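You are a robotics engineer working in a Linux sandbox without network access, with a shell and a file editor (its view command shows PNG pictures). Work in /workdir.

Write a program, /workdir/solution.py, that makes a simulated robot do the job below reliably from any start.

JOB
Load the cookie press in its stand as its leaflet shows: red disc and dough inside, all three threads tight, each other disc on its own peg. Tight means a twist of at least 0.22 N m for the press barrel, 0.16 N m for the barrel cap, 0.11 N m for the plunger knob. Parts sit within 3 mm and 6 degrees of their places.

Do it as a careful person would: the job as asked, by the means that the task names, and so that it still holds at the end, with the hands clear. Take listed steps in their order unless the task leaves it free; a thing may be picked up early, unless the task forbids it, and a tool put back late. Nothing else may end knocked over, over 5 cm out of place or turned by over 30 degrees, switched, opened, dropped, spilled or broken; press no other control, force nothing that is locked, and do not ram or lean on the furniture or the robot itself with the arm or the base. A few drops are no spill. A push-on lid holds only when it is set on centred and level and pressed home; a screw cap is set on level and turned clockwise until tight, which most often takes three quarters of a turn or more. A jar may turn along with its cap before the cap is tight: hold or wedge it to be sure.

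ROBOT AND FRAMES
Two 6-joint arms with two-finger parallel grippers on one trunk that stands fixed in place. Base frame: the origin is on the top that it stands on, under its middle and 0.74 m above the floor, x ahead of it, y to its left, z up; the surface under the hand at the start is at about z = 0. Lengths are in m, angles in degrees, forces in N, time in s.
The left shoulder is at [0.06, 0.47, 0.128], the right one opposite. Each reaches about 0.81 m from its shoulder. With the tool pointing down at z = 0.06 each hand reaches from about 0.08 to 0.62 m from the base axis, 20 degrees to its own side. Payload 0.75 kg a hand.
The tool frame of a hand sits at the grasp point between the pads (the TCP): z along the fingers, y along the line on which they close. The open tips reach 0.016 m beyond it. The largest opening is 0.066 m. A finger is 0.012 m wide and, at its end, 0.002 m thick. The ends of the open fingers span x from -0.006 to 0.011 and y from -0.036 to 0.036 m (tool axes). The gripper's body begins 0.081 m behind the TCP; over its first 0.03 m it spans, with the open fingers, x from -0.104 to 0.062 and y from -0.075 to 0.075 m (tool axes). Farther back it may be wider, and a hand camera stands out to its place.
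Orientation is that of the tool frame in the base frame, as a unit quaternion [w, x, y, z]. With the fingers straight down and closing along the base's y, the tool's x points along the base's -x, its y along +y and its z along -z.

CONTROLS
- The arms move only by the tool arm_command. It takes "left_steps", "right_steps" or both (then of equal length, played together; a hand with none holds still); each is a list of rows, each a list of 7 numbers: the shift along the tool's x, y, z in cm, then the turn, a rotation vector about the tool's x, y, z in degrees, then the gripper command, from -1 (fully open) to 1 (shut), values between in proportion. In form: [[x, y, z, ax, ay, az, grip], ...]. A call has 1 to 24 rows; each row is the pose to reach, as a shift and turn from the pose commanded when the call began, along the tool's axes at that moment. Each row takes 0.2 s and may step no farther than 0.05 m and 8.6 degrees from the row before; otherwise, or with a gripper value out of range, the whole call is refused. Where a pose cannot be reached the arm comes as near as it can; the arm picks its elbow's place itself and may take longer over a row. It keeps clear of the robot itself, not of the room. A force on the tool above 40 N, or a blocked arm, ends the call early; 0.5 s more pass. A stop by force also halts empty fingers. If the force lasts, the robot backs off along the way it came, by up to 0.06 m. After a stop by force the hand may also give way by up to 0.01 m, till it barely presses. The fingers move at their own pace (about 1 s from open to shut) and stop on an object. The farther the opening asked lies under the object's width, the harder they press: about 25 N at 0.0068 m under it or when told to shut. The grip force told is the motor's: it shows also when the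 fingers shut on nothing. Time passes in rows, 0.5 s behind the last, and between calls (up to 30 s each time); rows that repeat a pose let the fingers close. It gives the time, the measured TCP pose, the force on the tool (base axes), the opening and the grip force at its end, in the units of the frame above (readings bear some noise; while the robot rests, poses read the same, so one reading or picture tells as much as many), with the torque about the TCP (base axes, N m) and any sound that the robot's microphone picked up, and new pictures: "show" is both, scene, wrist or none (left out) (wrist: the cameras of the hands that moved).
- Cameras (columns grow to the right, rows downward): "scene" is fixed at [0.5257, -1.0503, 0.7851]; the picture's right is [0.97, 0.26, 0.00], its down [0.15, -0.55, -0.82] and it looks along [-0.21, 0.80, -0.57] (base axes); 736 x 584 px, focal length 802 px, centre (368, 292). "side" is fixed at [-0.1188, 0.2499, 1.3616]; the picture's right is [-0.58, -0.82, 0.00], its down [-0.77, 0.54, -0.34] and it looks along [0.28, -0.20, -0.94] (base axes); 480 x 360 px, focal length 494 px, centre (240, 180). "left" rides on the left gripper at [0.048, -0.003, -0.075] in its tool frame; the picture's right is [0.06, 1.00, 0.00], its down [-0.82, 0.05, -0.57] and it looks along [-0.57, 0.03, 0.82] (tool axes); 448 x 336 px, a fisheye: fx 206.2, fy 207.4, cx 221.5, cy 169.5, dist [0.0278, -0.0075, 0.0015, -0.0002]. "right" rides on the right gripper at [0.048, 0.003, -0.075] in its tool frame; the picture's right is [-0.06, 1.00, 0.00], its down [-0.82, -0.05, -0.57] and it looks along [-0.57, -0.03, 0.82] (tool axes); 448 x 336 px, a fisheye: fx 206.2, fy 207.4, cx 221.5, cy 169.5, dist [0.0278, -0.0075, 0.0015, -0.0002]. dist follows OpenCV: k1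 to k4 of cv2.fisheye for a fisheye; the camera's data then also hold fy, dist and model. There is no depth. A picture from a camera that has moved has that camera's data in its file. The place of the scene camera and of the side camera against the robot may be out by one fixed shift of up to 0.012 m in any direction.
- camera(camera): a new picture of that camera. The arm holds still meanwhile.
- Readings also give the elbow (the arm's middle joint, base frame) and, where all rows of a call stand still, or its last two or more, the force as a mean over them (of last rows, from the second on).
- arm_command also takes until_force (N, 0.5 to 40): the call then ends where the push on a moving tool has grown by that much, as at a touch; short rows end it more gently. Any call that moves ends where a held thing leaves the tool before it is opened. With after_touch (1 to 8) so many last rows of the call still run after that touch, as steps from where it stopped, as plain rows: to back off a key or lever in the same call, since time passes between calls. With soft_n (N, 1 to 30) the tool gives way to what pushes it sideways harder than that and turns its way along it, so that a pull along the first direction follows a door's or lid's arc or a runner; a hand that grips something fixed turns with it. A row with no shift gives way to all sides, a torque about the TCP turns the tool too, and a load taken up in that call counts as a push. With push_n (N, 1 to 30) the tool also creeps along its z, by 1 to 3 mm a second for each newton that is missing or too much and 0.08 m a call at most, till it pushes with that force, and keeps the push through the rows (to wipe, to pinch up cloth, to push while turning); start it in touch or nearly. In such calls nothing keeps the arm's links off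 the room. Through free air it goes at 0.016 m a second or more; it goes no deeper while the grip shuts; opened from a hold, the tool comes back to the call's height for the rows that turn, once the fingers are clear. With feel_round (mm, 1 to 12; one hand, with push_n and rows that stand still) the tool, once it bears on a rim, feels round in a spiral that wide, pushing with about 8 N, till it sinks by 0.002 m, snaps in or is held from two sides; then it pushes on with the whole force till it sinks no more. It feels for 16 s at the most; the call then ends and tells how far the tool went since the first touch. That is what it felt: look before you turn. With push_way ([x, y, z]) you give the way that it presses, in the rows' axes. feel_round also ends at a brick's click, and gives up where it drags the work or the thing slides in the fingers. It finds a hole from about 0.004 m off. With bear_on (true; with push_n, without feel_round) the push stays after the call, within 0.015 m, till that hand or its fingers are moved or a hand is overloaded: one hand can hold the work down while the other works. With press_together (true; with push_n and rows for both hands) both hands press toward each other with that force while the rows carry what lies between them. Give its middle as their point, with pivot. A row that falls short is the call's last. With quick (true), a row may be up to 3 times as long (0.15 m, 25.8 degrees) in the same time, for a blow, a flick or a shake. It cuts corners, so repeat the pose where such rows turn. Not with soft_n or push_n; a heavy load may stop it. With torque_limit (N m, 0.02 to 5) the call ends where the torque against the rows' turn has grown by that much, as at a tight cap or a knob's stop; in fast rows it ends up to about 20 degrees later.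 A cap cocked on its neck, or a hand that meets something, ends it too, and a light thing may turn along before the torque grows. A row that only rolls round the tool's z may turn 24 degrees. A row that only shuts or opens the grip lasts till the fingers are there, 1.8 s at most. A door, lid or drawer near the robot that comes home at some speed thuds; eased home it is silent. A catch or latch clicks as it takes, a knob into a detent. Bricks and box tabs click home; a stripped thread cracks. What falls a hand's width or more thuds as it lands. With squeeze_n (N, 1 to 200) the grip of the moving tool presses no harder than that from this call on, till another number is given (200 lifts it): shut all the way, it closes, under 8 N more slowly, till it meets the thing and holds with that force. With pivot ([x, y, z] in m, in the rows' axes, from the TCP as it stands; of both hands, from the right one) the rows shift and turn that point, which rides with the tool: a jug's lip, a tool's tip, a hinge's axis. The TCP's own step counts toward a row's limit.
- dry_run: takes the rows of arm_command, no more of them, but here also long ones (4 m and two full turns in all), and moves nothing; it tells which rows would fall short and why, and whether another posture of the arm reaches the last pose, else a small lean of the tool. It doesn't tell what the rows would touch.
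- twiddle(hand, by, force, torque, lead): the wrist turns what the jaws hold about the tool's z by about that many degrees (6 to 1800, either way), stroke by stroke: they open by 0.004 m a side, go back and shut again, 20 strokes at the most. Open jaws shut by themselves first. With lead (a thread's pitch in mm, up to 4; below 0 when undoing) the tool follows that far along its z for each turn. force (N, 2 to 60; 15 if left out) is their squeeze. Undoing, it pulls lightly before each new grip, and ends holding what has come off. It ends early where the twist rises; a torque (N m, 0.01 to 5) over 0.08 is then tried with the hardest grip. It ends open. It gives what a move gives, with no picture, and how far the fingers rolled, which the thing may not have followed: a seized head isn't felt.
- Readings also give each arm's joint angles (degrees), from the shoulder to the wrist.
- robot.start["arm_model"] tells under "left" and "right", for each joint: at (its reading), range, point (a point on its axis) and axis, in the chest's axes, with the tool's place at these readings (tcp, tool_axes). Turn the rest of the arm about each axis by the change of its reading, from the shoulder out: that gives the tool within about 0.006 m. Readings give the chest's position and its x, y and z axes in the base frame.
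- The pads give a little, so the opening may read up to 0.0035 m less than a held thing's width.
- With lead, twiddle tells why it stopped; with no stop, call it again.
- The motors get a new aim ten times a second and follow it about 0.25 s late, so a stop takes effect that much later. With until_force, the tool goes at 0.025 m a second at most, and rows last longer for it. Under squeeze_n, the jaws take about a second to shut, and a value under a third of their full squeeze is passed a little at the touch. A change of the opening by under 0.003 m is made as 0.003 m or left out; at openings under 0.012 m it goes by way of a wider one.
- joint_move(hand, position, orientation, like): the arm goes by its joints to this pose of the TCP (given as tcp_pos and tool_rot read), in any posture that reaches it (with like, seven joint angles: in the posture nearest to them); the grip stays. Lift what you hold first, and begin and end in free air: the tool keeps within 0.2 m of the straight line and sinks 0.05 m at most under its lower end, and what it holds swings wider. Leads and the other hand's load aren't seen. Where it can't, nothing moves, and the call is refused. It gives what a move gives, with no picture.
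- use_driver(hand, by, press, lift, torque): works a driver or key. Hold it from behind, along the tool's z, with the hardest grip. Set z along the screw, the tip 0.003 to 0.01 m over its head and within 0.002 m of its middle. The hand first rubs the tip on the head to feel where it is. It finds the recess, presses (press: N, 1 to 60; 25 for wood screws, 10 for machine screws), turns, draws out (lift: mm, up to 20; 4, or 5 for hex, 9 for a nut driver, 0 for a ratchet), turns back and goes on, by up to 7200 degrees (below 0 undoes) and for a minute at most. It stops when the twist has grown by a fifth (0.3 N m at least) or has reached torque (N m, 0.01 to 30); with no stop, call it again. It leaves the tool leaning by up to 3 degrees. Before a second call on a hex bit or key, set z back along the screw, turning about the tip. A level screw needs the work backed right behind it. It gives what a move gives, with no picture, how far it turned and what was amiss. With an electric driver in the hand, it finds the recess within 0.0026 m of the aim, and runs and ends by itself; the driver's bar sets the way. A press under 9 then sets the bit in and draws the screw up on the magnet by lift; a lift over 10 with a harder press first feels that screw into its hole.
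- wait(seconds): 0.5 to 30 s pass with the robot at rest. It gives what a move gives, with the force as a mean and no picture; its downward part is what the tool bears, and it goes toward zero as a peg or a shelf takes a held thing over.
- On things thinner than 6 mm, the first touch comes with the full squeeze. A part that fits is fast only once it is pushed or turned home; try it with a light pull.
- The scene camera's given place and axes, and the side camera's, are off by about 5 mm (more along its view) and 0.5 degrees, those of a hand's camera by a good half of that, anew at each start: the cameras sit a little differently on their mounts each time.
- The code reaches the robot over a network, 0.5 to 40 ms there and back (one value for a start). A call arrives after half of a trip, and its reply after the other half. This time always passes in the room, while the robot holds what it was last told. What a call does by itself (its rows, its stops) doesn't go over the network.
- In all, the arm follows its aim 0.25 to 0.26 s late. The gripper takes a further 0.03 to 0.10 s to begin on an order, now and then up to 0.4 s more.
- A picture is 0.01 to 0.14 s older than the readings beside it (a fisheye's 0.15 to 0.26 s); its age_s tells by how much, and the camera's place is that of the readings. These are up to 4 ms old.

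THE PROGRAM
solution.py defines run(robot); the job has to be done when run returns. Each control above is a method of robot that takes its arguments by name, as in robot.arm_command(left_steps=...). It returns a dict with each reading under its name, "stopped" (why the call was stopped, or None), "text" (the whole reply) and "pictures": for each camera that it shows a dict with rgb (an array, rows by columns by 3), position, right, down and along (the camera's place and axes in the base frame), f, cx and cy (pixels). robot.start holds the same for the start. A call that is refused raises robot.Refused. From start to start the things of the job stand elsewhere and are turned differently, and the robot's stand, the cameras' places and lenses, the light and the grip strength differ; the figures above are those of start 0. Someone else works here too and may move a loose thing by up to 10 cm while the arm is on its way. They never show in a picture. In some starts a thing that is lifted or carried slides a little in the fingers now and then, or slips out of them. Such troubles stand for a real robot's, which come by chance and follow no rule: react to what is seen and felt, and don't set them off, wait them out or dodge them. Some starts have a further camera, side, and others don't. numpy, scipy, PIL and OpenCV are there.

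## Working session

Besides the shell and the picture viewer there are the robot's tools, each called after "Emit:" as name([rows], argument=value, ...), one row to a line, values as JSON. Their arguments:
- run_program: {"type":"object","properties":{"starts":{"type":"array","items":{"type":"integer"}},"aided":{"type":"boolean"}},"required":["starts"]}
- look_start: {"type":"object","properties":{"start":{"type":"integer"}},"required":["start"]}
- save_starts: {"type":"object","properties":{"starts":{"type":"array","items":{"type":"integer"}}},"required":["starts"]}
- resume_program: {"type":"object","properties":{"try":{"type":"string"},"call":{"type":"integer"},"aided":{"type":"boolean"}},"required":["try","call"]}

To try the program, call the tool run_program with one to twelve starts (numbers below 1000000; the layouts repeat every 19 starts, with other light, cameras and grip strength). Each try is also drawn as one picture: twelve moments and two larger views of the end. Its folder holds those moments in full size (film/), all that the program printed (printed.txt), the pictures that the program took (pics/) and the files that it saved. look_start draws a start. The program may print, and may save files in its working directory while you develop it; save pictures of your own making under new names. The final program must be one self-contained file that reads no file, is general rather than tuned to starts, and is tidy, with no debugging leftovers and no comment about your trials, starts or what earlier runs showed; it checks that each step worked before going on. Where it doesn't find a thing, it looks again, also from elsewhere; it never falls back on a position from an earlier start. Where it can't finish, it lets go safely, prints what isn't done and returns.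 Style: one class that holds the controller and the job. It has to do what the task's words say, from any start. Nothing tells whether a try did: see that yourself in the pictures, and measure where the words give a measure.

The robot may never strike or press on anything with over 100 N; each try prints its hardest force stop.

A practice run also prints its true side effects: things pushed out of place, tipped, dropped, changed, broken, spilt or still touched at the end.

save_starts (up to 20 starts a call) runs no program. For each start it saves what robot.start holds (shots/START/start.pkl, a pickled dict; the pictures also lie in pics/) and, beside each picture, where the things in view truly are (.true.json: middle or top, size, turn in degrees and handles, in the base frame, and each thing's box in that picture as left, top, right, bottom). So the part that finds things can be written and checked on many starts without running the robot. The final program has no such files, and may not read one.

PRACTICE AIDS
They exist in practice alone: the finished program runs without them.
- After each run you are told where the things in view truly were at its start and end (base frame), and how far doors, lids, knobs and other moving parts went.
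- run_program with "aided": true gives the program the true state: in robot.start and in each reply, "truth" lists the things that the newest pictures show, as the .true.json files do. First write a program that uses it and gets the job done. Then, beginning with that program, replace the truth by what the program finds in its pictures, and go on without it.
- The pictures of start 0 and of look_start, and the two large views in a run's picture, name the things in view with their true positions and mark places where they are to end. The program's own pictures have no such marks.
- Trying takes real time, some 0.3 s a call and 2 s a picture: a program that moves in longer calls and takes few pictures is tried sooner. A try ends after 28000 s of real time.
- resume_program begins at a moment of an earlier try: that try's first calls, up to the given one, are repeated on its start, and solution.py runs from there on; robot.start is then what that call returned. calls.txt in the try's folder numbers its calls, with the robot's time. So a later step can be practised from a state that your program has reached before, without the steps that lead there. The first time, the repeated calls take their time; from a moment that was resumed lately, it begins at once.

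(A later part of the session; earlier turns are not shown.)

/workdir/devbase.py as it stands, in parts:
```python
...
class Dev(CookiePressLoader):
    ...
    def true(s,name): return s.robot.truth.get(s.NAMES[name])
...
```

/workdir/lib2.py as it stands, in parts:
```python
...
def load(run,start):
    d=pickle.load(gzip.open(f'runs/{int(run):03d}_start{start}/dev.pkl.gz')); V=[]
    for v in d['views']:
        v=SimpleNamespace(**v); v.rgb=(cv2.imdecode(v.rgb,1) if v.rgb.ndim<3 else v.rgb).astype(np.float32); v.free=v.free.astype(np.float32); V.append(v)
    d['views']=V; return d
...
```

View /workdir/v/a.png

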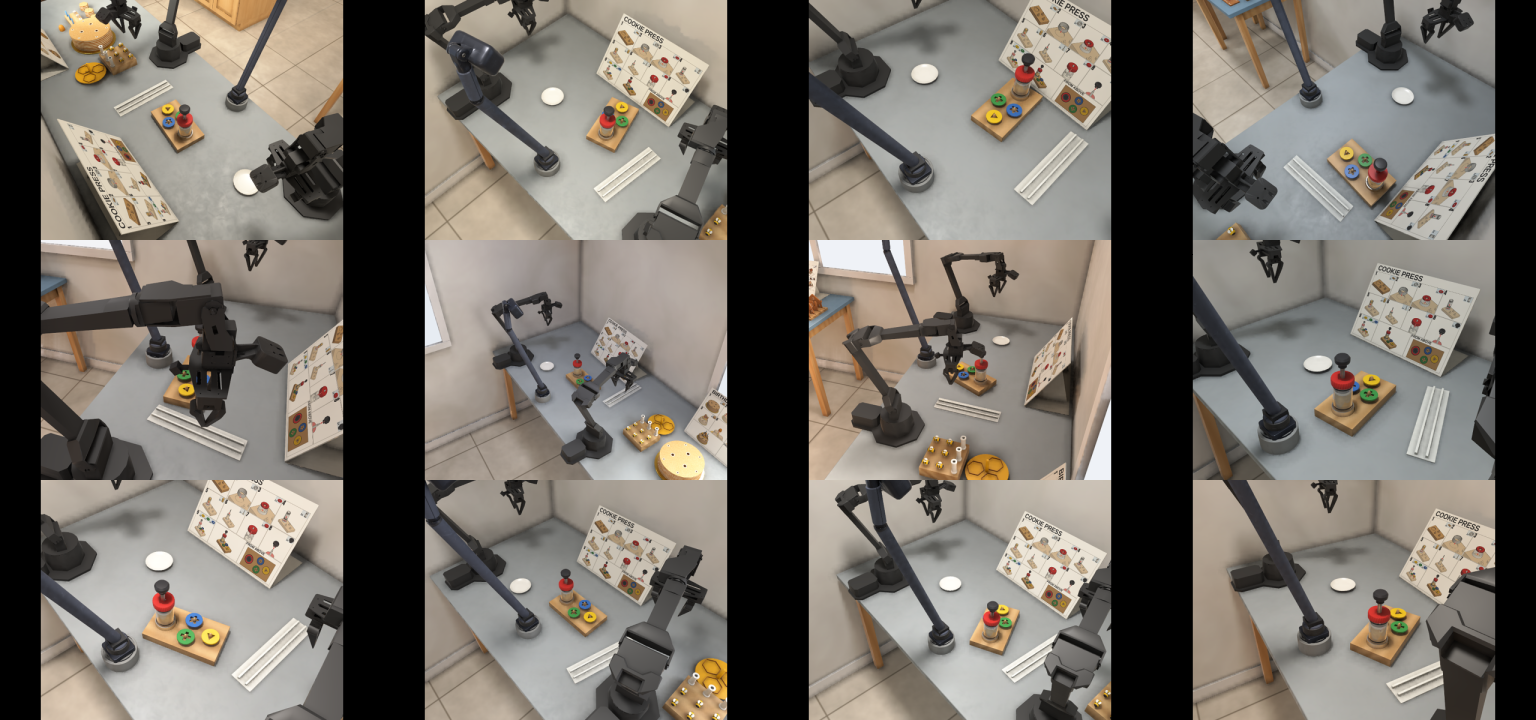

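```bash
cd /workdir && ls runs/109_start183/pics | head -5; ls runs/109_start183/pics | wc -l; python3 - <<'E'
import json,glob
f=sorted(glob.glob('shots/1000/pics/*.true.json'))[0]
d=json.load(open(f))
for t in (d if isinstance(d,list) else d.get('things',d)):
    if isinstance(t,dict) and any(k in str(t.get('name')) for k in('dough','barrel','plunger')): print(t)
E
awk '$2>740 && $2<1080' runs/109_start183/calls.txt | awk '{printf "%s:%s:%s ",$1,$2,substr($3,1,3); if(NF>3) printf "[%s] ",$0}'; grep -n "ATTEMPTS" src/a_head.py
```

```text
000_left.json
000_left.png
000_right.json
000_right.png
000_scene.json
450
{'name': 'chilled dough log', 'centre': [0.331, 0.341, 0.034], 'size': [0.043, 0.043, 0.06], 'yaw': -61.0, 'tilt': 0, 'foot_top_z': [0.004, 0.064], 'box': [300, 80, 340, 117]}
{'name': 'press plunger', 'centre': [0.469, -0.084, 0.045], 'size': [0.046, 0.046, 0.09], 'yaw': 41.0, 'tilt': 0, 'foot_top_z': [0.0, 0.09]}
{'name': 'press barrel', 'centre': [0.433, 0.136, 0.026], 'size': [0.053, 0.053, 0.1], 'yaw': -3.0, 'tilt': 90, 'foot_top_z': [0.0, 0.053], 'box': [180, 112, 213, 175]}
{'name': 'barrel cap', 'centre': [0.295, 0.17, 0.009], 'size': [0.062, 0.062, 0.017], 'yaw': 104.0, 'tilt': 0, 'foot_top_z': [0.0, 0.017], 'box': [198, 45, 237, 83]}
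{'name': 'plunger knob', 'centre': [0.459, 0.299, 0.016], 'size': [0.04, 0.04, 0.031], 'yaw': 31.0, 'tilt': 0, 'foot_top_z': [0.0, 0.031], 'box': [270, 147, 290, 167]}
560:740.4:s [560 740.4 s wait] 561:740.4:s [561 740.4 s camera] 562:742.0:s [562 742.0 s arm_command] 563:743.0:s [563 743.0 s arm_command] 564:745.6:s [564 745.6 s joint_move] 565:747.0:s [565 747.0 s arm_command] 566:748.7:s [566 748.7 s arm_command] 567:750.6:s [567 750.6 s arm_command] 568:751.7:s [568 751.7 s wait] 569:751.7:s [569 751.7 s camera] 570:753.9:s [570 753.9 s arm_command] 571:754.9:s [571 754.9 s wait] 572:754.9:s [572 754.9 s camera] 573:756.7:s [573 756.7 s arm_command] 574:759.4:s [574 759.4 s arm_command] 575:761.3:s [575 761.3 s arm_command] 576:763.2:s [576 763.2 s joint_move] 577:764.2:s [577 764.2 s wait] 578:764.2:s [578 764.2 s camera] 579:766.6:s [579 766.6 s joint_move] 580:767.7:s [580 767.7 s wait] 581:767.7:s [581 767.7 s camera] 582:770.7:s [582 770.7 s joint_move] 583:771.7:s [583 771.7 s wait] 584:771.7:s [584 771.7 s camera] 585:773.6:s [585 773.6 s joint_move] 586:774.6:s [586 774.6 s wait] 587:774.7:s [587 774.7 s camera] 588:776.6:s [588 776.6 s joint_move] 589:777.6:s [589 777.6 s wait] 590:777.6:s [590 777.6 s camera] 591:780.2:s [591 780.2 s arm_command] 592:781.7:s [592 781.7 s joint_move] 593:783.4:s [593 783.4 s arm_command] 594:784.5:s [594 784.5 s wait] 595:784.5:s [595 784.5 s camera] 596:786.7:s [596 786.7 s arm_command] 597:787.7:s [597 787.7 s wait] 598:787.7:s [598 787.7 s camera] 599:789.5:s [599 789.5 s arm_command] 600:791.2:s [600 791.2 s arm_command] 601:793.0:s [601 793.0 s arm_command] 602:794.7:s [602 794.7 s arm_command] 603:797.4:s [603 797.4 s arm_command] 604:799.4:s [604 799.4 s arm_command] 605:801.2:s [605 801.2 s joint_move] 606:802.2:s [606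 802.2 s wait] 607:802.3:s [607 802.3 s camera] 608:804.7:s [608 804.7 s joint_move] 609:805.7:s [609 805.7 s wait] 610:805.7:s [610 805.7 s camera] 611:808.9:s [611 808.9 s joint_move] 612:809.9:s [612 809.9 s wait] 613:810.0:s [613 810.0 s camera] 614:811.9:s [614 811.9 s joint_move] 615:812.9:s [615 812.9 s wait] 616:812.9:s [616 812.9 s camera] 617:814.9:s [617 814.9 s joint_move] 618:815.9:s [618 815.9 s wait] 619:815.9:s [619 815.9 s camera] 620:818.5:s [620 818.5 s arm_command] 621:820.0:s [621 820.0 s joint_move] 622:821.7:s [622 821.7 s arm_command] 623:822.7:s [623 822.7 s wait] 624:822.7:s [624 822.7 s camera] 625:824.9:s [625 824.9 s arm_command] 626:826.0:s [626 826.0 s wait] 627:826.0:s [627 826.0 s camera] 628:827.8:s [628 827.8 s arm_command] 629:830.5:s [629 830.5 s arm_command] 630:832.6:s [630 832.6 s arm_command] 631:834.5:s [631 834.5 s joint_move] 632:835.5:s [632 835.5 s wait] 633:835.5:s [633 835.5 s camera] 634:838.0:s [634 838.0 s joint_move] 635:839.0:s [635 839.0 s wait] 636:839.0:s [636 839.0 s camera] 637:842.1:s [637 842.1 s joint_move] 638:843.1:s [638 843.1 s wait] 639:843.1:s [639 843.1 s camera] 640:845.0:s [640 845.0 s joint_move] 641:846.1:s [641 846.1 s wait] 642:846.1:s [642 846.1 s camera] 643:848.0:s [643 848.0 s joint_move] 644:849.0:s [644 849.0 s wait] 645:849.0:s [645 849.0 s camera] 646:851.7:s [646 851.7 s arm_command] 647:853.2:s [647 853.2 s joint_move] 648:854.9:s [648 854.9 s arm_command] 649:856.0:s [649 856.0 s wait] 650:856.0:s [650 856.0 s camera] 651:857.9:s [651 857.9 s joint_move] 652:858.9:s [652 858.9 s wait] 653:858.9:s [653 858.9 s camera] 654:861.3:s [654 861.3 s joint_move] 655:862.3:s [655 862.3 s wait] 656:862.4:s [656 862.4 s camera] 657:865.3:s [657 865.3 s joint_move] 658:866.3:s [658 866.3 s wait] 659:866.3:s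 [659 866.3 s camera] 660:868.2:s [660 868.2 s joint_move] 661:869.3:s [661 869.3 s wait] 662:869.3:s [662 869.3 s camera] 663:871.2:s [663 871.2 s joint_move] 664:872.2:s [664 872.2 s wait] 665:872.2:s [665 872.2 s camera] 666:874.8:s [666 874.8 s arm_command] 667:876.2:s [667 876.2 s joint_move] 668:878.0:s [668 878.0 s arm_command] 669:879.0:s [669 879.0 s wait] 670:879.0:s [670 879.0 s camera] 671:881.2:s [671 881.2 s arm_command] 672:882.2:s [672 882.2 s wait] 673:882.2:s [673 882.2 s camera] 674:884.0:s [674 884.0 s arm_command] 675:885.8:s [675 885.8 s arm_command] 676:887.5:s [676 887.5 s arm_command] 677:890.6:s [677 890.6 s arm_command] 678:892.7:s [678 892.7 s arm_command] 679:894.6:s [679 894.6 s joint_move] 680:895.6:s [680 895.6 s wait] 681:895.6:s [681 895.6 s camera] 682:898.0:s [682 898.0 s joint_move] 683:899.1:s [683 899.1 s wait] 684:899.1:s [684 899.1 s camera] 685:902.0:s [685 902.0 s joint_move] 686:903.0:s [686 903.0 s wait] 687:903.0:s [687 903.0 s camera] 688:905.0:s [688 905.0 s joint_move] 689:906.0:s [689 906.0 s wait] 690:906.0:s [690 906.0 s camera] 691:907.9:s [691 907.9 s joint_move] 692:909.0:s [692 909.0 s wait] 693:909.0:s [693 909.0 s camera] 694:911.5:s [694 911.5 s arm_command] 695:913.0:s [695 913.0 s joint_move] 696:914.7:s [696 914.7 s arm_command] 697:916.5:s [697 916.5 s arm_command] 698:917.5:s [698 917.5 s wait] 699:917.5:s [699 917.5 s camera] 700:919.7:s [700 919.7 s arm_command] 701:921.4:s [701 921.4 s arm_command] 702:922.4:s [702 922.4 s wait] 703:922.5:s [703 922.5 s camera] 704:924.2:s [704 924.2 s arm_command] 705:926.0:s [705 926.0 s arm_command] 706:928.7:s [706 928.7 s arm_command] 707:931.1:s [707 931.1 s arm_command] 708:932.9:s [708 932.9 s joint_move] 709:933.9:s [709 933.9 s wait] 710:933.9:s [710 933.9 s camera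] 711:936.3:s [711 936.3 s joint_move] 712:937.4:s [712 937.4 s wait] 713:937.4:s [713 937.4 s camera] 714:940.2:s [714 940.2 s joint_move] 715:941.2:s [715 941.2 s wait] 716:941.2:s [716 941.2 s camera] 717:943.2:s [717 943.2 s joint_move] 718:944.2:s [718 944.2 s wait] 719:944.2:s [719 944.2 s camera] 720:946.1:s [720 946.1 s joint_move] 721:947.1:s [721 947.1 s wait] 722:947.2:s [722 947.2 s camera] 723:949.6:s [723 949.6 s arm_command] 724:950.9:s [724 950.9 s arm_command] 725:952.9:s [725 952.9 s joint_move] 726:954.7:s [726 954.7 s joint_move] 727:955.8:s [727 955.8 s wait] 728:955.8:s [728 955.8 s camera] 729:957.3:s [729 957.3 s arm_command] 730:959.4:s [730 959.4 s joint_move] 731:961.1:s [731 961.1 s arm_command] 732:962.2:s [732 962.2 s wait] 733:962.2:s [733 962.2 s camera] 734:964.6:s [734 964.6 s arm_command] 735:965.6:s [735 965.6 s wait] 736:965.6:s [736 965.6 s camera] 737:967.4:s [737 967.4 s arm_command] 738:969.1:s [738 969.1 s arm_command] 739:970.9:s [739 970.9 s arm_command] 740:973.6:s [740 973.6 s arm_command] 741:974.6:s [741 974.6 s arm_command] 742:975.5:s [742 975.5 s arm_command] 743:976.4:s [743 976.4 s arm_command] 744:978.5:s [744 978.5 s arm_command] 745:981.3:s [745 981.3 s arm_command] 746:982.3:s [746 982.3 s wait] 747:982.3:s [747 982.3 s camera] 748:984.3:s [748 984.3 s arm_command] 749:985.6:s [749 985.6 s joint_move] 750:987.6:s [750 987.6 s arm_command] 751:988.8:s [751 988.8 s joint_move] 752:990.1:s [752 990.1 s joint_move] 753:993.2:s [753 993.2 s arm_command] 754:994.8:s [754 994.8 s arm_command] 755:995.7:s [755 995.7 s arm_command] 756:997.4:s [756 997.4 s arm_command] 757:999.2:s [757 999.2 s arm_command] 758:1000.4:s [758 1000.4 s arm_command] 759:1004.1:s [759 1004.1 s joint_move] 760:1005.1:s [760 1005.1 s wait] 761:1005.2:s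 [761 1005.2 s camera] 762:1007.5:s [762 1007.5 s joint_move] 763:1008.6:s [763 1008.6 s wait] 764:1008.6:s [764 1008.6 s camera] 765:1011.3:s [765 1011.3 s joint_move] 766:1012.3:s [766 1012.3 s wait] 767:1012.3:s [767 1012.3 s camera] 768:1014.2:s [768 1014.2 s joint_move] 769:1015.2:s [769 1015.2 s wait] 770:1015.2:s [770 1015.2 s camera] 771:1017.0:s [771 1017.0 s joint_move] 772:1018.1:s [772 1018.1 s wait] 773:1018.1:s [773 1018.1 s camera] 774:1021.1:s [774 1021.1 s arm_command] 775:1022.9:s [775 1022.9 s joint_move] 776:1024.6:s [776 1024.6 s arm_command] 777:1025.7:s [777 1025.7 s wait] 778:1025.7:s [778 1025.7 s camera] 779:1028.1:s [779 1028.1 s arm_command] 780:1029.1:s [780 1029.1 s wait] 781:1029.1:s [781 1029.1 s camera] 782:1030.9:s [782 1030.9 s arm_command] 783:1032.6:s [783 1032.6 s arm_command] 784:1034.4:s [784 1034.4 s arm_command] 785:1036.1:s [785 1036.1 s arm_command] 786:1037.9:s [786 1037.9 s arm_command] 787:1039.6:s [787 1039.6 s arm_command] 788:1041.8:s [788 1041.8 s arm_command] 789:1042.8:s [789 1042.8 s arm_command] 790:1044.9:s [790 1044.9 s arm_command] 791:1047.2:s [791 1047.2 s arm_command] 792:1048.3:s [792 1048.3 s wait] 793:1048.3:s [793 1048.3 s camera] 794:1049.3:s [794 1049.3 s joint_move] 795:1050.3:s [795 1050.3 s wait] 796:1050.3:s [796 1050.3 s camera] 797:1051.9:s [797 1051.9 s arm_command] 798:1053.1:s [798 1053.1 s joint_move] 799:1054.1:s [799 1054.1 s arm_command] 800:1055.4:s [800 1055.4 s arm_command] 801:1056.4:s [801 1056.4 s wait] 802:1056.4:s [802 1056.4 s camera] 803:1058.5:s [803 1058.5 s arm_command] 804:1060.2:s [804 1060.2 s arm_command] 805:1064.1:s [805 1064.1 s arm_command] 806:1065.2:s [806 1065.2 s wait] 807:1065.2:s [807 1065.2 s camera] 808:1067.6:s [808 1067.6 s arm_command] 809:1069.3:s [809 1069.3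 s arm_command] 810:1071.1:s [810 1071.1 s arm_command] 811:1072.7:s [811 1072.7 s joint_move] 812:1073.7:s [812 1073.7 s wait] 813:1073.8:s [813 1073.8 s camera] 814:1074.8:s [814 1074.8 s joint_move] 815:1075.9:s [815 1075.9 s wait] 816:1075.9:s [816 1075.9 s camera] 817:1077.9:s [817 1077.9 s arm_command] 818:1079.1:s [818 1079.1 s arm_command] 129:ATTEMPTS = 8
```

```bash
cd /workdir && cat src/e_hands.py
```

```text
    # ------------------------------------------------------------ choosing grasps

    def stance(self, arm, frame, grasp, rise, ignore, gap=OPENING):
        """The best tool pose for holding a part at `frame`, with a free way up by `rise`, and its cost.

        On the drainer, fingers that close along its rails would land on them. A stretched arm
        has no reach to spare for a part that slides in the fingers.
        """
        rails = self.rails * (abs(frame[2, 3] - DRAINER_TOP) < 0.003)
        best = SimpleNamespace(cost=np.inf)
        for spin in np.arange(0, 360, 15) * DEG:
            tool = frame @ on_table(0, 0, spin) @ inverse(grasp)
            path = [self.solve(arm, shifted(tool, z * UP)) for z in (0, rise / 2, rise)]
            if abs(tool[2, 1]) > 0.2 or any(q is None for q in path):
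                continue
            q = np.array(path)
            cost = (0.8 * np.abs(q[:, 3]).max() + 0.25 * np.abs(q[:, 5]).max() + 6 * max(abs(rails @ tool[:2, 1]) - 0.55, 0)
                    + 6 * max(25 * DEG - np.abs(q[:, 4]).min(), 0) + 6 * max(42 * DEG - q[:, 2].min(), 0))
            if cost < best.cost and np.ptp(q, axis=0).max() < 50 * DEG:
                room = self.clearance(arm, path, ignore, gap, landing=True).min()
                cost += 150 * max(0.015 - room, 0) if room > 0.001 else np.inf
                if cost < best.cost:
                    best = SimpleNamespace(cost=cost, tool=tool, spin=spin, q=path[0], room=room)
        return best
```

```bash
cd /workdir && cat src/e_hands2.py
```

```text
    def home(self, name, z):
        """A part's upright pose over its place, with its foot at the height `z`."""
        receiver = PARTS[name].receiver
        if receiver == "stand":
            return self.stand @ on_table(*PEGS.get(name, (WELL_X, 0)), z=z)
        return on_table(*self.places[receiver][:2, 3], z=z + self.stand[2, 3])

    @staticmethod
    def clear_height(name):
        """The height at which a part's foot is well clear of all that it goes into or over."""
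        return PARTS["knob" if name == "cap" else name].rim + 0.025

    def touching(self, name, frame):
        """What a hand need not keep clear of while it holds a part at `frame`: the part, and in its place what bears it."""
        at_home = length((frame - self.home(name, 0))[:2, 3]) < 0.02
        return [name] if not at_home else [name, name + " peg"] if name in PEGS else [name, *self.placed]

    def home_stance(self, arm, name, grasp, ignore=()):
        part = PARTS[name]
        frame, rise = self.home(name, part.release), self.clear_height(name) - part.release
        return self.stance(arm, frame, grasp, rise, [*self.touching(name, frame), *ignore], part.opening)

    def choose_grasp(self, name, frame, homeward=True):
        """The arm and grasp that best take a part from `frame` and, if `homeward`, bring it to its place."""
        part = PARTS[name]
        leans = {"barrel": (75, 65, -75), "knob": (30, 20, 40, 50)}.get(name, (0, 15, 30, 45, -20, 58))
        if is_tipped(name, frame):
            leans = (45, -45, 58, 30, 75, 135, -135, 122, -122, 148)
        either_end = not self.barrel_end_known if name == "barrel" else name == "dough" and is_tipped(name, frame)
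        frames = [frame, frame @ end_for_end(name)] if either_end else [frame]
        ignore = ["arm", *self.touching(name, frame)]
        best = SimpleNamespace(cost=np.inf)
        for arm, (rank, lean), frame in product(self.arms, enumerate(leans), frames):
            grasp = grasp_frame(part.grip, lean * DEG)
            pick = self.stance(arm, frame, grasp, self.headroom(name, frame) + 0.035, ignore)
            cost = 0.4 * rank + pick.cost
            if cost < best.cost and homeward:
                cost += self.home_stance(arm, name, grasp, ["arm"]).cost
            if cost < best.cost:
                best = SimpleNamespace(cost=cost, arm=arm, grasp=grasp, frame=frame, tool=pick.tool)
        return best

    @staticmethod
    def on_tray(frame):
        return 0.002 < frame[2, 3] < 0.016 and tilt(frame) < 45 * DEG

    def on_stand(self, frame):
        return (np.abs(apply(inverse(self.stand), frame[:3, 3])[:2]) < STAND_HALF).all()

    @staticmethod
    def headroom(name, frame):
        """How far over its grasp the fingertips are clear of a part."""
        return top(name, frame) - apply(frame, PARTS[name].grip * UP)[2] + 0.012

    # ------------------------------------------------------------ taking and putting

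    def retarget(self, view, name, tool):
        """A grasp's tool pose, moved to where a picture shows the part; None if it doesn't show it."""
        seen = self.sight(view, name, NEAR)
        if seen is None:
            return None
        tool, self.places[name] = seen @ inverse(self.places[name]) @ tool, seen
        return tool

    def close_in(self, arm, name, tool, low):
        """Come down to `low` over a grasp, following the part by eye. Returns the grasp's tool pose, or None.

        A level hand doesn't see what is under it, so it looks at an upright barrel beforehand.
        """
        heights = low + 0.035, low
        if name == "barrel" and tilt(self.places[name]) < 45 * DEG:
            view = self.overlook(arm, middle(name, self.places[name]), (0.17, 0.2, 0.24), (30, 15, 45, 0))
            if (tool := self.retarget(view, name, tool)) is None:
                return None
            heights = ()
        self.travel(arm, self.solve(arm, shifted(tool, (low + 0.035) * UP)))
        for height in heights:
            for _ in range(4):
                self.settle(arm, shifted(tool, height * UP), 0.0015)
                before, tool = tool, self.retarget(self.look(arm), name, tool)
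                if tool is None:
                    return None
                if length((tool - before)[:3, 3]) < 0.004:
                    break
        return tool

    def vacate(self, name):
        """Note what a part leaves behind: a tray, or bare table."""
        frame = self.places[name]
        if self.on_tray(frame):
            self.trays.append(frame[:3, 3])
        elif not self.on_stand(frame):
            self.clutter[length((table_grid(CLUTTER_CELL, 0) - middle(name, frame))[..., :2]) < self.extent(name) + 0.025] = 0

    def take(self, name):
        """Pick a part up, if possible in a grasp that can bring it to its place. Returns the arm.

        One that has fallen over is first set on its foot again, a quarter turn at a time.
        """
        for _ in range(6):
            plan = self.choose_grasp(name, self.places[name], homeward=not is_tipped(name, self.places[name]))
            if np.isinf(plan.cost):
                plan = self.choose_grasp(name, self.places[name], homeward=False)
            if np.isinf(plan.cost):
                raise Trouble(f"no hand can get at the {name} part")
            arm, self.places[name] = plan.arm, plan.frame
            self.vacate(name)
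            low = self.headroom(name, plan.frame)
            self.park(self.other(arm))
            self.set_fingers(arm, OPENING)
            tool = self.close_in(arm, name, plan.tool, low)
            if tool is not None and self.grasp(arm, name, tool, low):
                if not is_tipped(name, plan.frame):
                    return arm
                self.sight_held(arm)
                self.set_down(arm)
            elif self.on_stand(plan.frame):
                self.lose(name)
                break
            self.search(arm, name)
        raise Trouble(f"the {name} part could not be picked up")

    def grasp(self, arm, name, tool, low):
        """Go down round a part, shut the fingers and lift; False if they don't hold it."""
        part = PARTS[name]
        self.settle(arm, shifted(tool, low * UP))
        if self.sink(arm, tool) < 0.004:
            self.set_fingers(arm, 0, DOUGH_SQUEEZE if name == "dough" else 200)
            if abs(arm.gap - part.width + 0.001) < 0.004:
                arm.held, arm.grasp, arm.taken = name, inverse(self.tool(arm)) @ self.places[name], tool
                arm.grasp[1, 3] -= apply(arm.grasp, part.grip * UP)[1]
            else:
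                self.set_fingers(arm, OPENING)
        self.glide(arm, shifted(tool, (low + 0.035) * UP), 0.01, free=False)
        return arm.held is not None

    def release(self, arm):
        """Let go and rise.

        Fingers that cannot open are wedged in something: they close a little so as not to lift it, and try again higher up.
        """
        name, arm.held = arm.held, None
        for _ in range(ATTEMPTS):
            self.set_fingers(arm, PARTS[name].opening)
            if arm.gap > PARTS[name].opening - 0.005:
                break
            self.set_fingers(arm, arm.gap - 0.004, DOUGH_SQUEEZE)
            self.lift(arm, 0.01)
        self.lift(arm, self.headroom(name, self.places[name]) + (0.045 if name == "cap" else 0.015))

    def free_spots(self, name):
        """Points of the table with room for a part, the nearest to the well first."""
        spots = table_grid(0.03, 0, np.array([[0.1, -0.3], [0.52, 0.4]])).reshape(-1, 3)
        rooms = [length(np.maximum(np.abs(apply(inverse(self.stand), spots)[:, :2]) - STAND_HALF, 0)),
                 -apply(inverse(self.leaflet), spots)[:, 0], length(spots) - 0.06]
        rooms += [length((spots - arm.shoulder)[:, :2]) - 0.12 for arm in self.arms]
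        trays = self.trays + [frame[:3, 3] for frame in self.places.values() if self.on_tray(frame)]
        rooms += [length((spots - tray)[:, :2]) - 0.06 for tray in trays]
        rooms += [length((spots - middle(other, frame))[:, :2]) - self.extent(other)
                  for other, frame in self.places.items() if other != name]
        spots = spots[np.min(rooms, axis=0) > self.extent(name) + 0.025]
        return spots[np.argsort(length(spots - self.home("ring", 0)[:3, 3]))]

    @staticmethod
    def extent(name):
        part = PARTS[name]
        return np.hypot(part.radius, part.height / 2) if name == "barrel" else part.radius

    def landing(self, arm, name, rest):
        """The tool's pose for setting a part down as at `rest`, best where a hand can bring it on to its place; or None."""
        yaws = np.arange(0, 360, 45) * DEG if tilt(rest) > 45 * DEG else (0,)
        best, tool = np.inf, None
        for rank, spot in enumerate(self.free_spots(name)[::2]):
            for yaw in yaws:
                frame = on_table(*spot[:2], yaw) @ rest
                stance = self.stance(arm, frame, arm.grasp, self.headroom(name, rest) + 0.035, [name, "arm"])
                if stance.cost < best:
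                    cost = stance.cost + min(self.choose_grasp(name, frame, not is_tipped(name, frame)).cost, 50)
                    if cost < best:
                        best, tool = cost, stance.tool
            if best < 2 + 0.3 * rank:
                break
        return tool

    def set_down(self, arm):
        """Put the held part on a free spot of the table, or else where it was: the barrel on its side, all else on its foot.

        If the grasp doesn't allow that, it is put down a quarter turn from there.
        """
        name, arm.held = arm.held, None
        tools = (self.landing(arm, name, resting(name, angle * DEG)) for angle in ((90, 0) if name == "barrel" else (0, 90)))
        tool = next((each for each in tools if each is not None), arm.taken)
        arm.held, place = name, tool @ arm.grasp
        self.travel(arm, self.solve(arm, shifted(tool, (self.headroom(name, place) + 0.035) * UP)))
        self.settle(arm, shifted(tool, 0.01 * UP), 0.003)
        self.sink(arm, shifted(tool, -0.001 * UP), 0.003, LIGHT_TOUCH)
        self.release(arm)
        self.places[name] = place

    def lift(self, arm, rise):
        q = self.joints(arm)
        path = self.straight(arm, q, shifted(self.tool(arm), rise * UP), 0.01)
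        self.follow(arm, path or [self.raised(arm, q, z) for z in np.linspace(0, rise, 6)[1:]], free=False)

    @staticmethod
    def carrying(arm, frame, yaw):
        """The tool's pose that has the held part upright at `frame`, with the hand's heading `yaw`."""
        tool = pose(frame[:3, 3]) @ inverse(arm.grasp)
        return about(frame[:3, 3], (yaw + np.pi / 2 - heading(tool[:3, 1])) * UP) @ tool

    def ease(self, arm, tool, depth):
        """Enter a close fit edge first: dip one edge past the rim, slide till it bears, and come upright.

        `tool` has the held part upright with its foot at the rim. The barrel goes in with its far edge first.
        """
        name, foot = arm.held, apply(tool, arm.grasp[:3, 3])
        (lean, back, dip), outward = EASING[name], -1 if name == "cap" else 1
        keys = [(lean, -back, 0.004), (lean, -back, -0.7 * dip), (lean, 0.0015, -dip),
                (0, 0.0015, -min(dip, depth)), (0, 0.0005, -depth)]
        keys = np.vstack([keys[:1]] + [np.linspace(a, b, 5)[1:] for a, b in zip(keys, keys[1:])])
        options = []
        for share, way in product((1, 0.65), np.cross(tool[:3, 1], UP) * [[1], [-1]]):
            poses = [shifted(about(foot + PARTS[name].radius * way, share * angle * np.cross(UP, way)) @ tool,
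                             outward * slide * way + z * UP) for angle, slide, z in keys]
            path = [self.solve(arm, each, self.joints(arm), bend=0.5 * LEAST_BEND) for each in poses]
            if all(q is not None for q in path):
                room = self.clearance(arm, path[8:9], [name, *self.placed], landing=True)[0]
                leading = way @ tool[:3, 2] if name == "barrel" else 0
                options.append((min(room, 0.02) + 0.01 * path[0][2] + 0.1 * (share + leading), poses, path))
        if not options:
            return self.sink(arm, shifted(tool, -depth * UP), 0.002)
        _, poses, path = max(options, key=lambda option: option[0])
        self.settle(arm, poses[0], 0.001, point=arm.grasp[:3, 3])
        self.follow(arm, path[1:], free=False)
        return self.sink(arm, poses[-1], 0.002)

    def sight_ring(self, arm):
        """Measure the ring past the held red disc in the last picture. Returns how far the disc is beside its axis."""
        with suppress(Trouble):
            self.sight_placed(self.without(arm.view, ["red"]), "ring")
        return length((self.places["red"] - self.places["ring"])[:2, 3])

    def centre_disc(self, arm, yaw):
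        """Bring the red disc into the middle of the ring's mouth by eye; False if it stays aside.

        The fingers don't fit into the ring beside it, so it has to sink the rest of the way without touching the rim.
        """
        self.sight_ring(arm)
        for attempt in range(6):
            tool = self.carrying(arm, self.home("red", PARTS["red"].rim - 0.002), yaw)
            self.settle(arm, shifted(tool, 0.006 * UP), 0.0005, point=arm.grasp[:3, 3])
            self.glide(arm, tool, 0.002, free=False)
            self.sight_held(arm)
            if self.sight_ring(arm) < 0.0008 + 0.0001 * attempt:
                return True
        return False

    def enter(self, arm, yaw, offset, rim, floor, wary):
        """Lower the held part from over `rim` toward `floor`. Returns the height at which its foot then shows.

        If `wary`, it first makes sure that the stand is still there.
        """
        name = arm.held
        self.settle(arm, self.carrying(arm, self.home(name, rim + 0.012), yaw), 0.004)
        self.sight_held(arm)
        if wary and self.stand_has_moved(arm):
            return np.inf
        if name == "red":
            return self.foot(name) if self.centre_disc(arm, yaw) else np.inf
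        if name == "knob":
            self.sight_rod(arm)
        tool = shifted(self.carrying(arm, self.home(name, rim), yaw), offset)
        if name in EASING and rim <= PARTS[name].rim:
            self.ease(arm, tool, rim - floor)
        else:
            self.settle(arm, shifted(tool, 0.005 * UP), point=arm.grasp[:3, 3])
            self.sink(arm, shifted(tool, (floor - rim) * UP), 0.002)
        self.sight_held(arm)
        return self.foot(name)

    def foot(self, name):
        """The height of a part's foot over the table under the stand."""
        return self.places[name][2, 3] - self.stand[2, 3]

    def barrel_has_caught(self, arm):
        """Only one end of the barrel is caught by the ring's thread; the other hand's camera sees how deep it is."""
        watcher = self.other(arm)
        view = self.view_stand(watcher, np.array([WELL_X, 0, 0.06]), (30, 15, 45, 0))
        self.park(watcher)
        past = hide(view, apply(shifted(self.places["barrel"], 0.012 * UP), hull_points("barrel")))
        aside = length(self.sight_placed(past, "ring") - self.places["barrel"][:2, 3])
        caught, sunk, rim = PARTS["barrel"].seat, THREADS["barrel"].seat, PARTS["barrel"].rim
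        doubt = 4e-4, 4e-4, 0.004, 0.03, 0.03, 1e-4
        seen = best_supported(fit([view], part_shape("barrel"), self.home("barrel", z), doubt, (2.5, 2.5))
                              for z in (caught, sunk, rim))
        foot = seen.pose[2, 3] - self.stand[2, 3]
        if aside > 0.008 or foot > rim - 0.002 or not shows("barrel", seen):
            raise Trouble("the barrel is not in the ring")
        return foot > (caught + 2 * sunk) / 3

    def knob_has_caught(self, arm):
        """Raised and moved from side to side, a knob that has caught its thread takes the rod along."""
        tool, rod = self.tool(arm), []
        for aside in (0, 0.004, -0.004, 0):
            self.glide(arm, shifted(tool, 0.016 * UP + aside * tool[:3, 1]), 0.004, free=False)
            if aside:
                self.look(arm)
                rod.append(self.sight_rod(arm))
        caught = length(rod[0] - rod[1]) > 0.0012
        if caught:
            self.places["plunger"][:3, 3] = np.mean(rod, axis=0)
            self.sink(arm, tool, 0.004)
        return caught

    def insert(self, arm):
        """Bring the held part to its place and let it go."""
        name, yaw, stand = arm.held, None, None
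        part = PARTS[name]
        floor = THREADS[name].seat - 0.003 if name == "barrel" else max(part.release - 0.001, part.rim - 0.012)
        step = 0.0012 if name == "knob" else 0.0015
        # A tight barrel brings the ring along, which meets the well's edge that much later.
        late = part.seat - THREADS[name].seat if name in self.tight else 0
        for ahead, aside in GROPING:
            if yaw is None:
                self.sight_held(arm)
                yaw = self.aim_at_home(arm)
                above = self.carrying(arm, self.home(name, self.clear_height(name)), yaw)
                self.travel(arm, self.solve(arm, above, bend=0.5 * LEAST_BEND))
            wary, stand = stand is None or length((self.stand - stand)[:2, 3]) > 0.005, self.stand
            offset = turn_z(yaw) @ (ahead, aside, 0) * step
            foot = self.enter(arm, yaw, offset, ROD_ENTRY, ROD_ENTRY - 0.016, wary) if name == "cap" else 0
            if foot < ROD_ENTRY - 0.012:
                foot = self.enter(arm, yaw, offset, part.rim - late, floor, wary)
            if foot < part.inside - late and (name != "knob" or self.knob_has_caught(arm)):
                break
            self.lift(arm, self.clear_height(name) - self.places[name][2, 3])
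            if np.isinf(foot) or name != "knob":
                yaw = None
        else:
            raise Trouble(f"the {name} part does not go into its place")
        if name == "barrel" and name not in self.tight:
            caught, self.barrel_end_known = self.barrel_has_caught(arm), True
            if not caught:
                self.lift(arm, 0.04)
                arm.grasp = arm.grasp @ end_for_end(name)
                raise Trouble("the barrel's thread did not catch, so its other end goes down")
        rest = max(self.foot(name) - part.release, 0)
        self.sink(arm, shifted(self.tool(arm), -rest * UP), push=LIGHT_TOUCH)
        (self.release_dough if name == "dough" else self.release)(arm)

    def release_dough(self, arm):
        """The dough drops the rest of the way and may tip the press over, so the other hand holds the barrel if it can."""
        holder = self.other(arm)
        holds = [hold for hold in self.holds(holder, THREADS["cap"], self.places["barrel"])
                 if self.clearance(holder, [hold.q], ["stand", *self.placed], OPENING)[0] > 0.01]
        for hold in sorted(holds, key=lambda each: each.cost)[:ATTEMPTS]:
            with suppress(Trouble), self.reaching_in(hold, "barrel"):
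                self.set_fingers(holder, 0)
                self.release(arm)
            if not arm.held:
                break
        else:
            self.release(arm)
        with suppress(Trouble):
            self.park(holder)

    def aim_at_home(self, arm):
        """Measure what is to receive the held part, and return the heading that the hand is to have there."""
        name = arm.held
        part = PARTS[name]
        stance = self.home_stance(arm, name, arm.grasp)
        if not np.isinf(stance.cost):
            point = np.array([*PEGS.get(name, (WELL_X, 0)), min(part.rim, 0.12)])
            view = self.view_stand(arm, point, (0, 15, 30, 45), heading(stance.tool[:3, 1]) - np.pi / 2)
            if name == "knob":
                self.places["plunger"][:2, 3] = self.sight_placed(view, "cap")
                self.sight_rod(arm)
            elif name == "barrel":
                # A ring that has left the well hangs on the barrel's thread, and goes back with it.
                self.places["ring"] = self.home("ring", PARTS["ring"].seat)
                if name not in self.tight:
                    with suppress(Trouble):
                        self.sight_placed(view, "ring")
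            elif part.receiver != "stand":
                self.sight_placed(view, part.receiver)
            stance = self.home_stance(arm, name, arm.grasp)
        if np.isinf(stance.cost):
            raise Trouble(f"the {arm.name} hand cannot bring the {name} part to its place")
        return heading(stance.tool[:3, 1]) - np.pi / 2
```

```bash
cd /workdir && ls runs/109_start183/pics/*.png | sed -n '75,150p' | xargs -n1 basename | tr '\n' ' '; cat runs/109_start183/pics/$(ls runs/109_start183/pics | grep json | sed -n 100p); grep -n "def sink" -A28 src/c_motion.py; grep -n "def clearance" -A62 src/c_motion.py
```

```text
1335_right.png 1341_right.png 1345_right.png 1353_right.png 135_right.png 1360_right.png 1363_right.png 1370_right.png 1375_right.png 1379_right.png 1383_right.png 1389_right.png 142_right.png 146_right.png 159_right.png 164_right.png 171_right.png 178_right.png 186_right.png 194_right.png 197_right.png 200_right.png 207_right.png 215_right.png 218_right.png 221_right.png 224_right.png 228_right.png 233_right.png 236_right.png 243_right.png 248_right.png 255_right.png 263_right.png 272_right.png 279_right.png 284_right.png 287_right.png 296_left.png 299_left.png 310_left.png 315_left.png 324_left.png 330_left.png 333_left.png 341_left.png 347_left.png 359_left.png 362_right.png 371_left.png 376_left.png 387_right.png 399_right.png 414_right.png 427_right.png 440_right.png 453_right.png 465_right.png 491_right.png 499_left.png 502_left.png 510_left.png 516_left.png 522_left.png 526_left.png 531_right.png 550_left.png 553_left.png 560_right.png 563_right.png 571_right.png 578_right.png 582_right.png 585_right.png 588_right.png 591_right.png {"position": [0.1975, -0.2381, 0.1625], "right": [0.5899, 0.8074, -0.0094], "down": [0.5451, -0.3896, 0.7422],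 "along": [0.5956, -0.4431, -0.67], "f": 206.2, "cx": 221.5, "cy": 169.5, "fy": 207.4, "dist": [0.0278, -0.0075, 0.0015, -0.0002], "model": "fisheye", "age_s": 0.201}215:    def sink(self, arm, goal, step=0.005, push=np.inf):
216-        """Go down to a pose, and press on a little, up to `push`, if the tool stays high. Returns how high it stays."""
217-        if self.miss(arm, goal)[2] > 0.004:
218-            self.glide(arm, goal, step, free=False)
219-        for _ in range(3):
220-            if 0.001 < self.miss(arm, goal)[2] < 0.008 and arm.push < push:
221-                self.press(arm, min(self.miss(arm, goal)[2], 0.002))
222-        return self.miss(arm, goal)[2]
223-
224-    def swing(self, arm, q, splits=2):
225-        """Go to joint angles by the joints; this also tells exactly where the arm is aimed."""
226-        if q is None:
227-            raise Trouble(f"the {arm.name} arm's goal is out of its reach")
228-        arm.learnt_lag[:] = 0
229-        aim = q - arm.offsets - self.lag(arm, q)[(q > self.joints(arm)).astype(int), np.arange(6)]
230-        tool = self.forward(arm, aim)
231-        try:
232-            reply = self.robot.joint_move(
233-                hand=arm.name, position=tool[:3, 3].tolist(),
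234-                orientation=np.roll(Rotation.from_matrix(tool[:3, :3]).as_quat(), 1).tolist(),
235-                like=np.insert(aim * arm.sign / DEG, 2, 0).tolist())
236-        except self.robot.Refused:
237-            if splits:
238-                for stop in ((self.joints(arm) + q) / 2, q):
239-                    self.swing(arm, stop, splits - 1)
240-            else:
241-                self.follow(arm, [q])
242-            return
243-        arm.aim = None
271:    def clearance(self, arm, path, ignore=(), gap=None, landing=False):
272-        """For each posture of a path, the least distance of the arm from the room and the robot.
273-
274-        When `landing`, the fingertips and what they hold may come down to the table or the stand.
275-        Till the leaflet has been seen, the whole back of the table counts as taken up by it.
276-        """
277-        own = np.array([self.spheres(arm, q, gap) for q in path])
278-        excused = 0.02 * landing * (own[..., 3] < 0.01)
279-        points, other = own[..., :3], self.other(arm)
280-
281-        def from_box(frame, half, top):
282-            local = apply(inverse(frame), points)
283-            return length(np.maximum(np.abs(local) - (*half, top), 0))
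284-
285-        def from_post(centre, radius, top):
286-            return np.hypot(np.maximum(length(points[..., :2] - centre[:2]) - radius, 0), np.maximum(points[..., 2] - top, 0))
287-
288-        rooms = [points[..., 2] + excused, ROOM[0] - points[..., 0], ROOM[1] - points[..., 1]]
289-        for each in self.arms:
290-            rooms += [from_post(each.shoulder, 0.105, 0.015), from_post(each.shoulder, 0.07, 0.15)]
291-        balls = MAST_SPHERES if "arm" in ignore else np.vstack([MAST_SPHERES, self.spheres(other, self.joints(other))])
292-        rooms.append((length(points[:, :, None] - balls[:, :3]) - balls[:, 3]).min(-1))
293-        leaflet = on_table(TABLE_BACK, 0) if self.leaflet is None else self.leaflet
294-        ahead, aside, up = np.moveaxis(apply(inverse(leaflet), points), -1, 0)
295-        before = (up * LEAFLET_DEPTH - ahead * LEAFLET_HEIGHT) / np.hypot(LEAFLET_DEPTH, LEAFLET_HEIGHT)
296-        beside = 0 if self.leaflet is None else np.maximum(np.abs(aside) - LEAFLET_HALF_WIDTH, 0)
297-        rooms.append(np.hypot(np.maximum(np.maximum(before, up - LEAFLET_HEIGHT), 0), beside))
298-        rooms.append(np.maximum(points[..., 1] - TABLE[0, 1] + 0.04, points[..., 2] - 0.16))
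299-        if not self.places:
300-            rooms.append(points[..., 2] - 0.09)
301-        if self.stand is not None and "stand" not in ignore:
302-            rooms.append(from_box(self.stand, STAND_HALF, STAND_TOP) + excused)
303-            rooms += [from_post(apply(self.stand, (*peg, 0)), BOSS_RADIUS, PEG_TOP)
304-                      for name, peg in PEGS.items() if name + " peg" not in ignore]
305-        for name, frame in self.places.items():
306-            if name not in ignore and name != arm.held:
307-                part = PARTS[name]
308-                local = apply(inverse(frame), points)
309-                beyond = np.abs(local[..., 2] - part.height / 2) - part.height / 2
310-                rooms.append(np.hypot(np.maximum(length(local[..., :2]) - part.radius, 0), np.maximum(beyond, 0)))
311-        return (np.min(rooms, axis=0) - own[..., 3]).min(1)
312-
313-    def apart(self, arm, path):
314-        """The least distance from the other arm along a path."""
315-        others = self.spheres(self.other(arm), self.joints(self.other(arm)))
316-        return min(separation(self.spheres(arm, q), others) for q in path)
317-
318-    def raised(self, arm, q, rise, tuck=0.0):
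319-        """A posture with the wrist higher by `rise`, and drawn in by `tuck` (below 0: out) or as far as that needs."""
320-        way = self.chain(arm, q)[1] - arm.shoulder + rise * UP
321-        out = min(length(way[:2]) - tuck, np.sqrt(max(self.reach(arm) ** 2 - way[2] ** 2, 0)))
322-        first = self.wrist_joints(arm, arm.shoulder + turn_z(q[0]) @ (max(out, 0.15), 0, way[2]))
323-        pitch = q[4] + (q[1] + q[2] - first[1] - first[2]) * np.cos(q[3])
324-        return np.r_[first, q[3], np.clip(pitch, *(arm.limits[4] + (6 * DEG, -6 * DEG))), q[5]]
325-
326-    def travel(self, arm, goal, margin=0.025):
327-        """Go to a posture: up, across and down, as low as keeps clear of everything.
328-
329-        Loose parts may have been moved, so a long way leads over the tallest of them.
330-        """
331-        if goal is None:
332-            raise Trouble(f"the {arm.name} arm's goal is out of its reach")
333-        start = self.joints(arm)
```

```bash
cd /workdir && python3 - <<'E'
import glob,cv2,numpy as np,os
fs=sorted((int(os.path.basename(f).split('_')[0]),f) for f in glob.glob('runs/109_start183/pics/*_right.png'))
fs=[f for f in fs if 578<=f[0]<=850]
print([f[0] for f in fs])
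ims=[]
for n,f in fs[:64]:
    im=cv2.resize(cv2.imread(f),(224,168)); cv2.putText(im,str(n),(3,14),0,.5,(0,255,255),1); ims.append(im)
while len(ims)%8: ims.append(ims[0]*0)
cv2.imwrite('v/a.png',np.vstack([np.hstack(ims[i:i+8]) for i in range(0,len(ims),8)]))
E
```

```text
[578, 582, 585, 588, 591, 594, 601, 607, 613, 621, 624, 631, 634, 637, 640, 643, 648, 651, 661, 664, 667, 670, 673, 678, 681, 687, 690, 694, 697, 700, 705, 708, 711, 714, 717, 720, 725, 728, 737, 740, 743, 746, 749, 755, 759, 766, 770, 773, 776, 779, 785, 790, 793, 804, 823, 826, 829, 832, 835, 840, 843]
```

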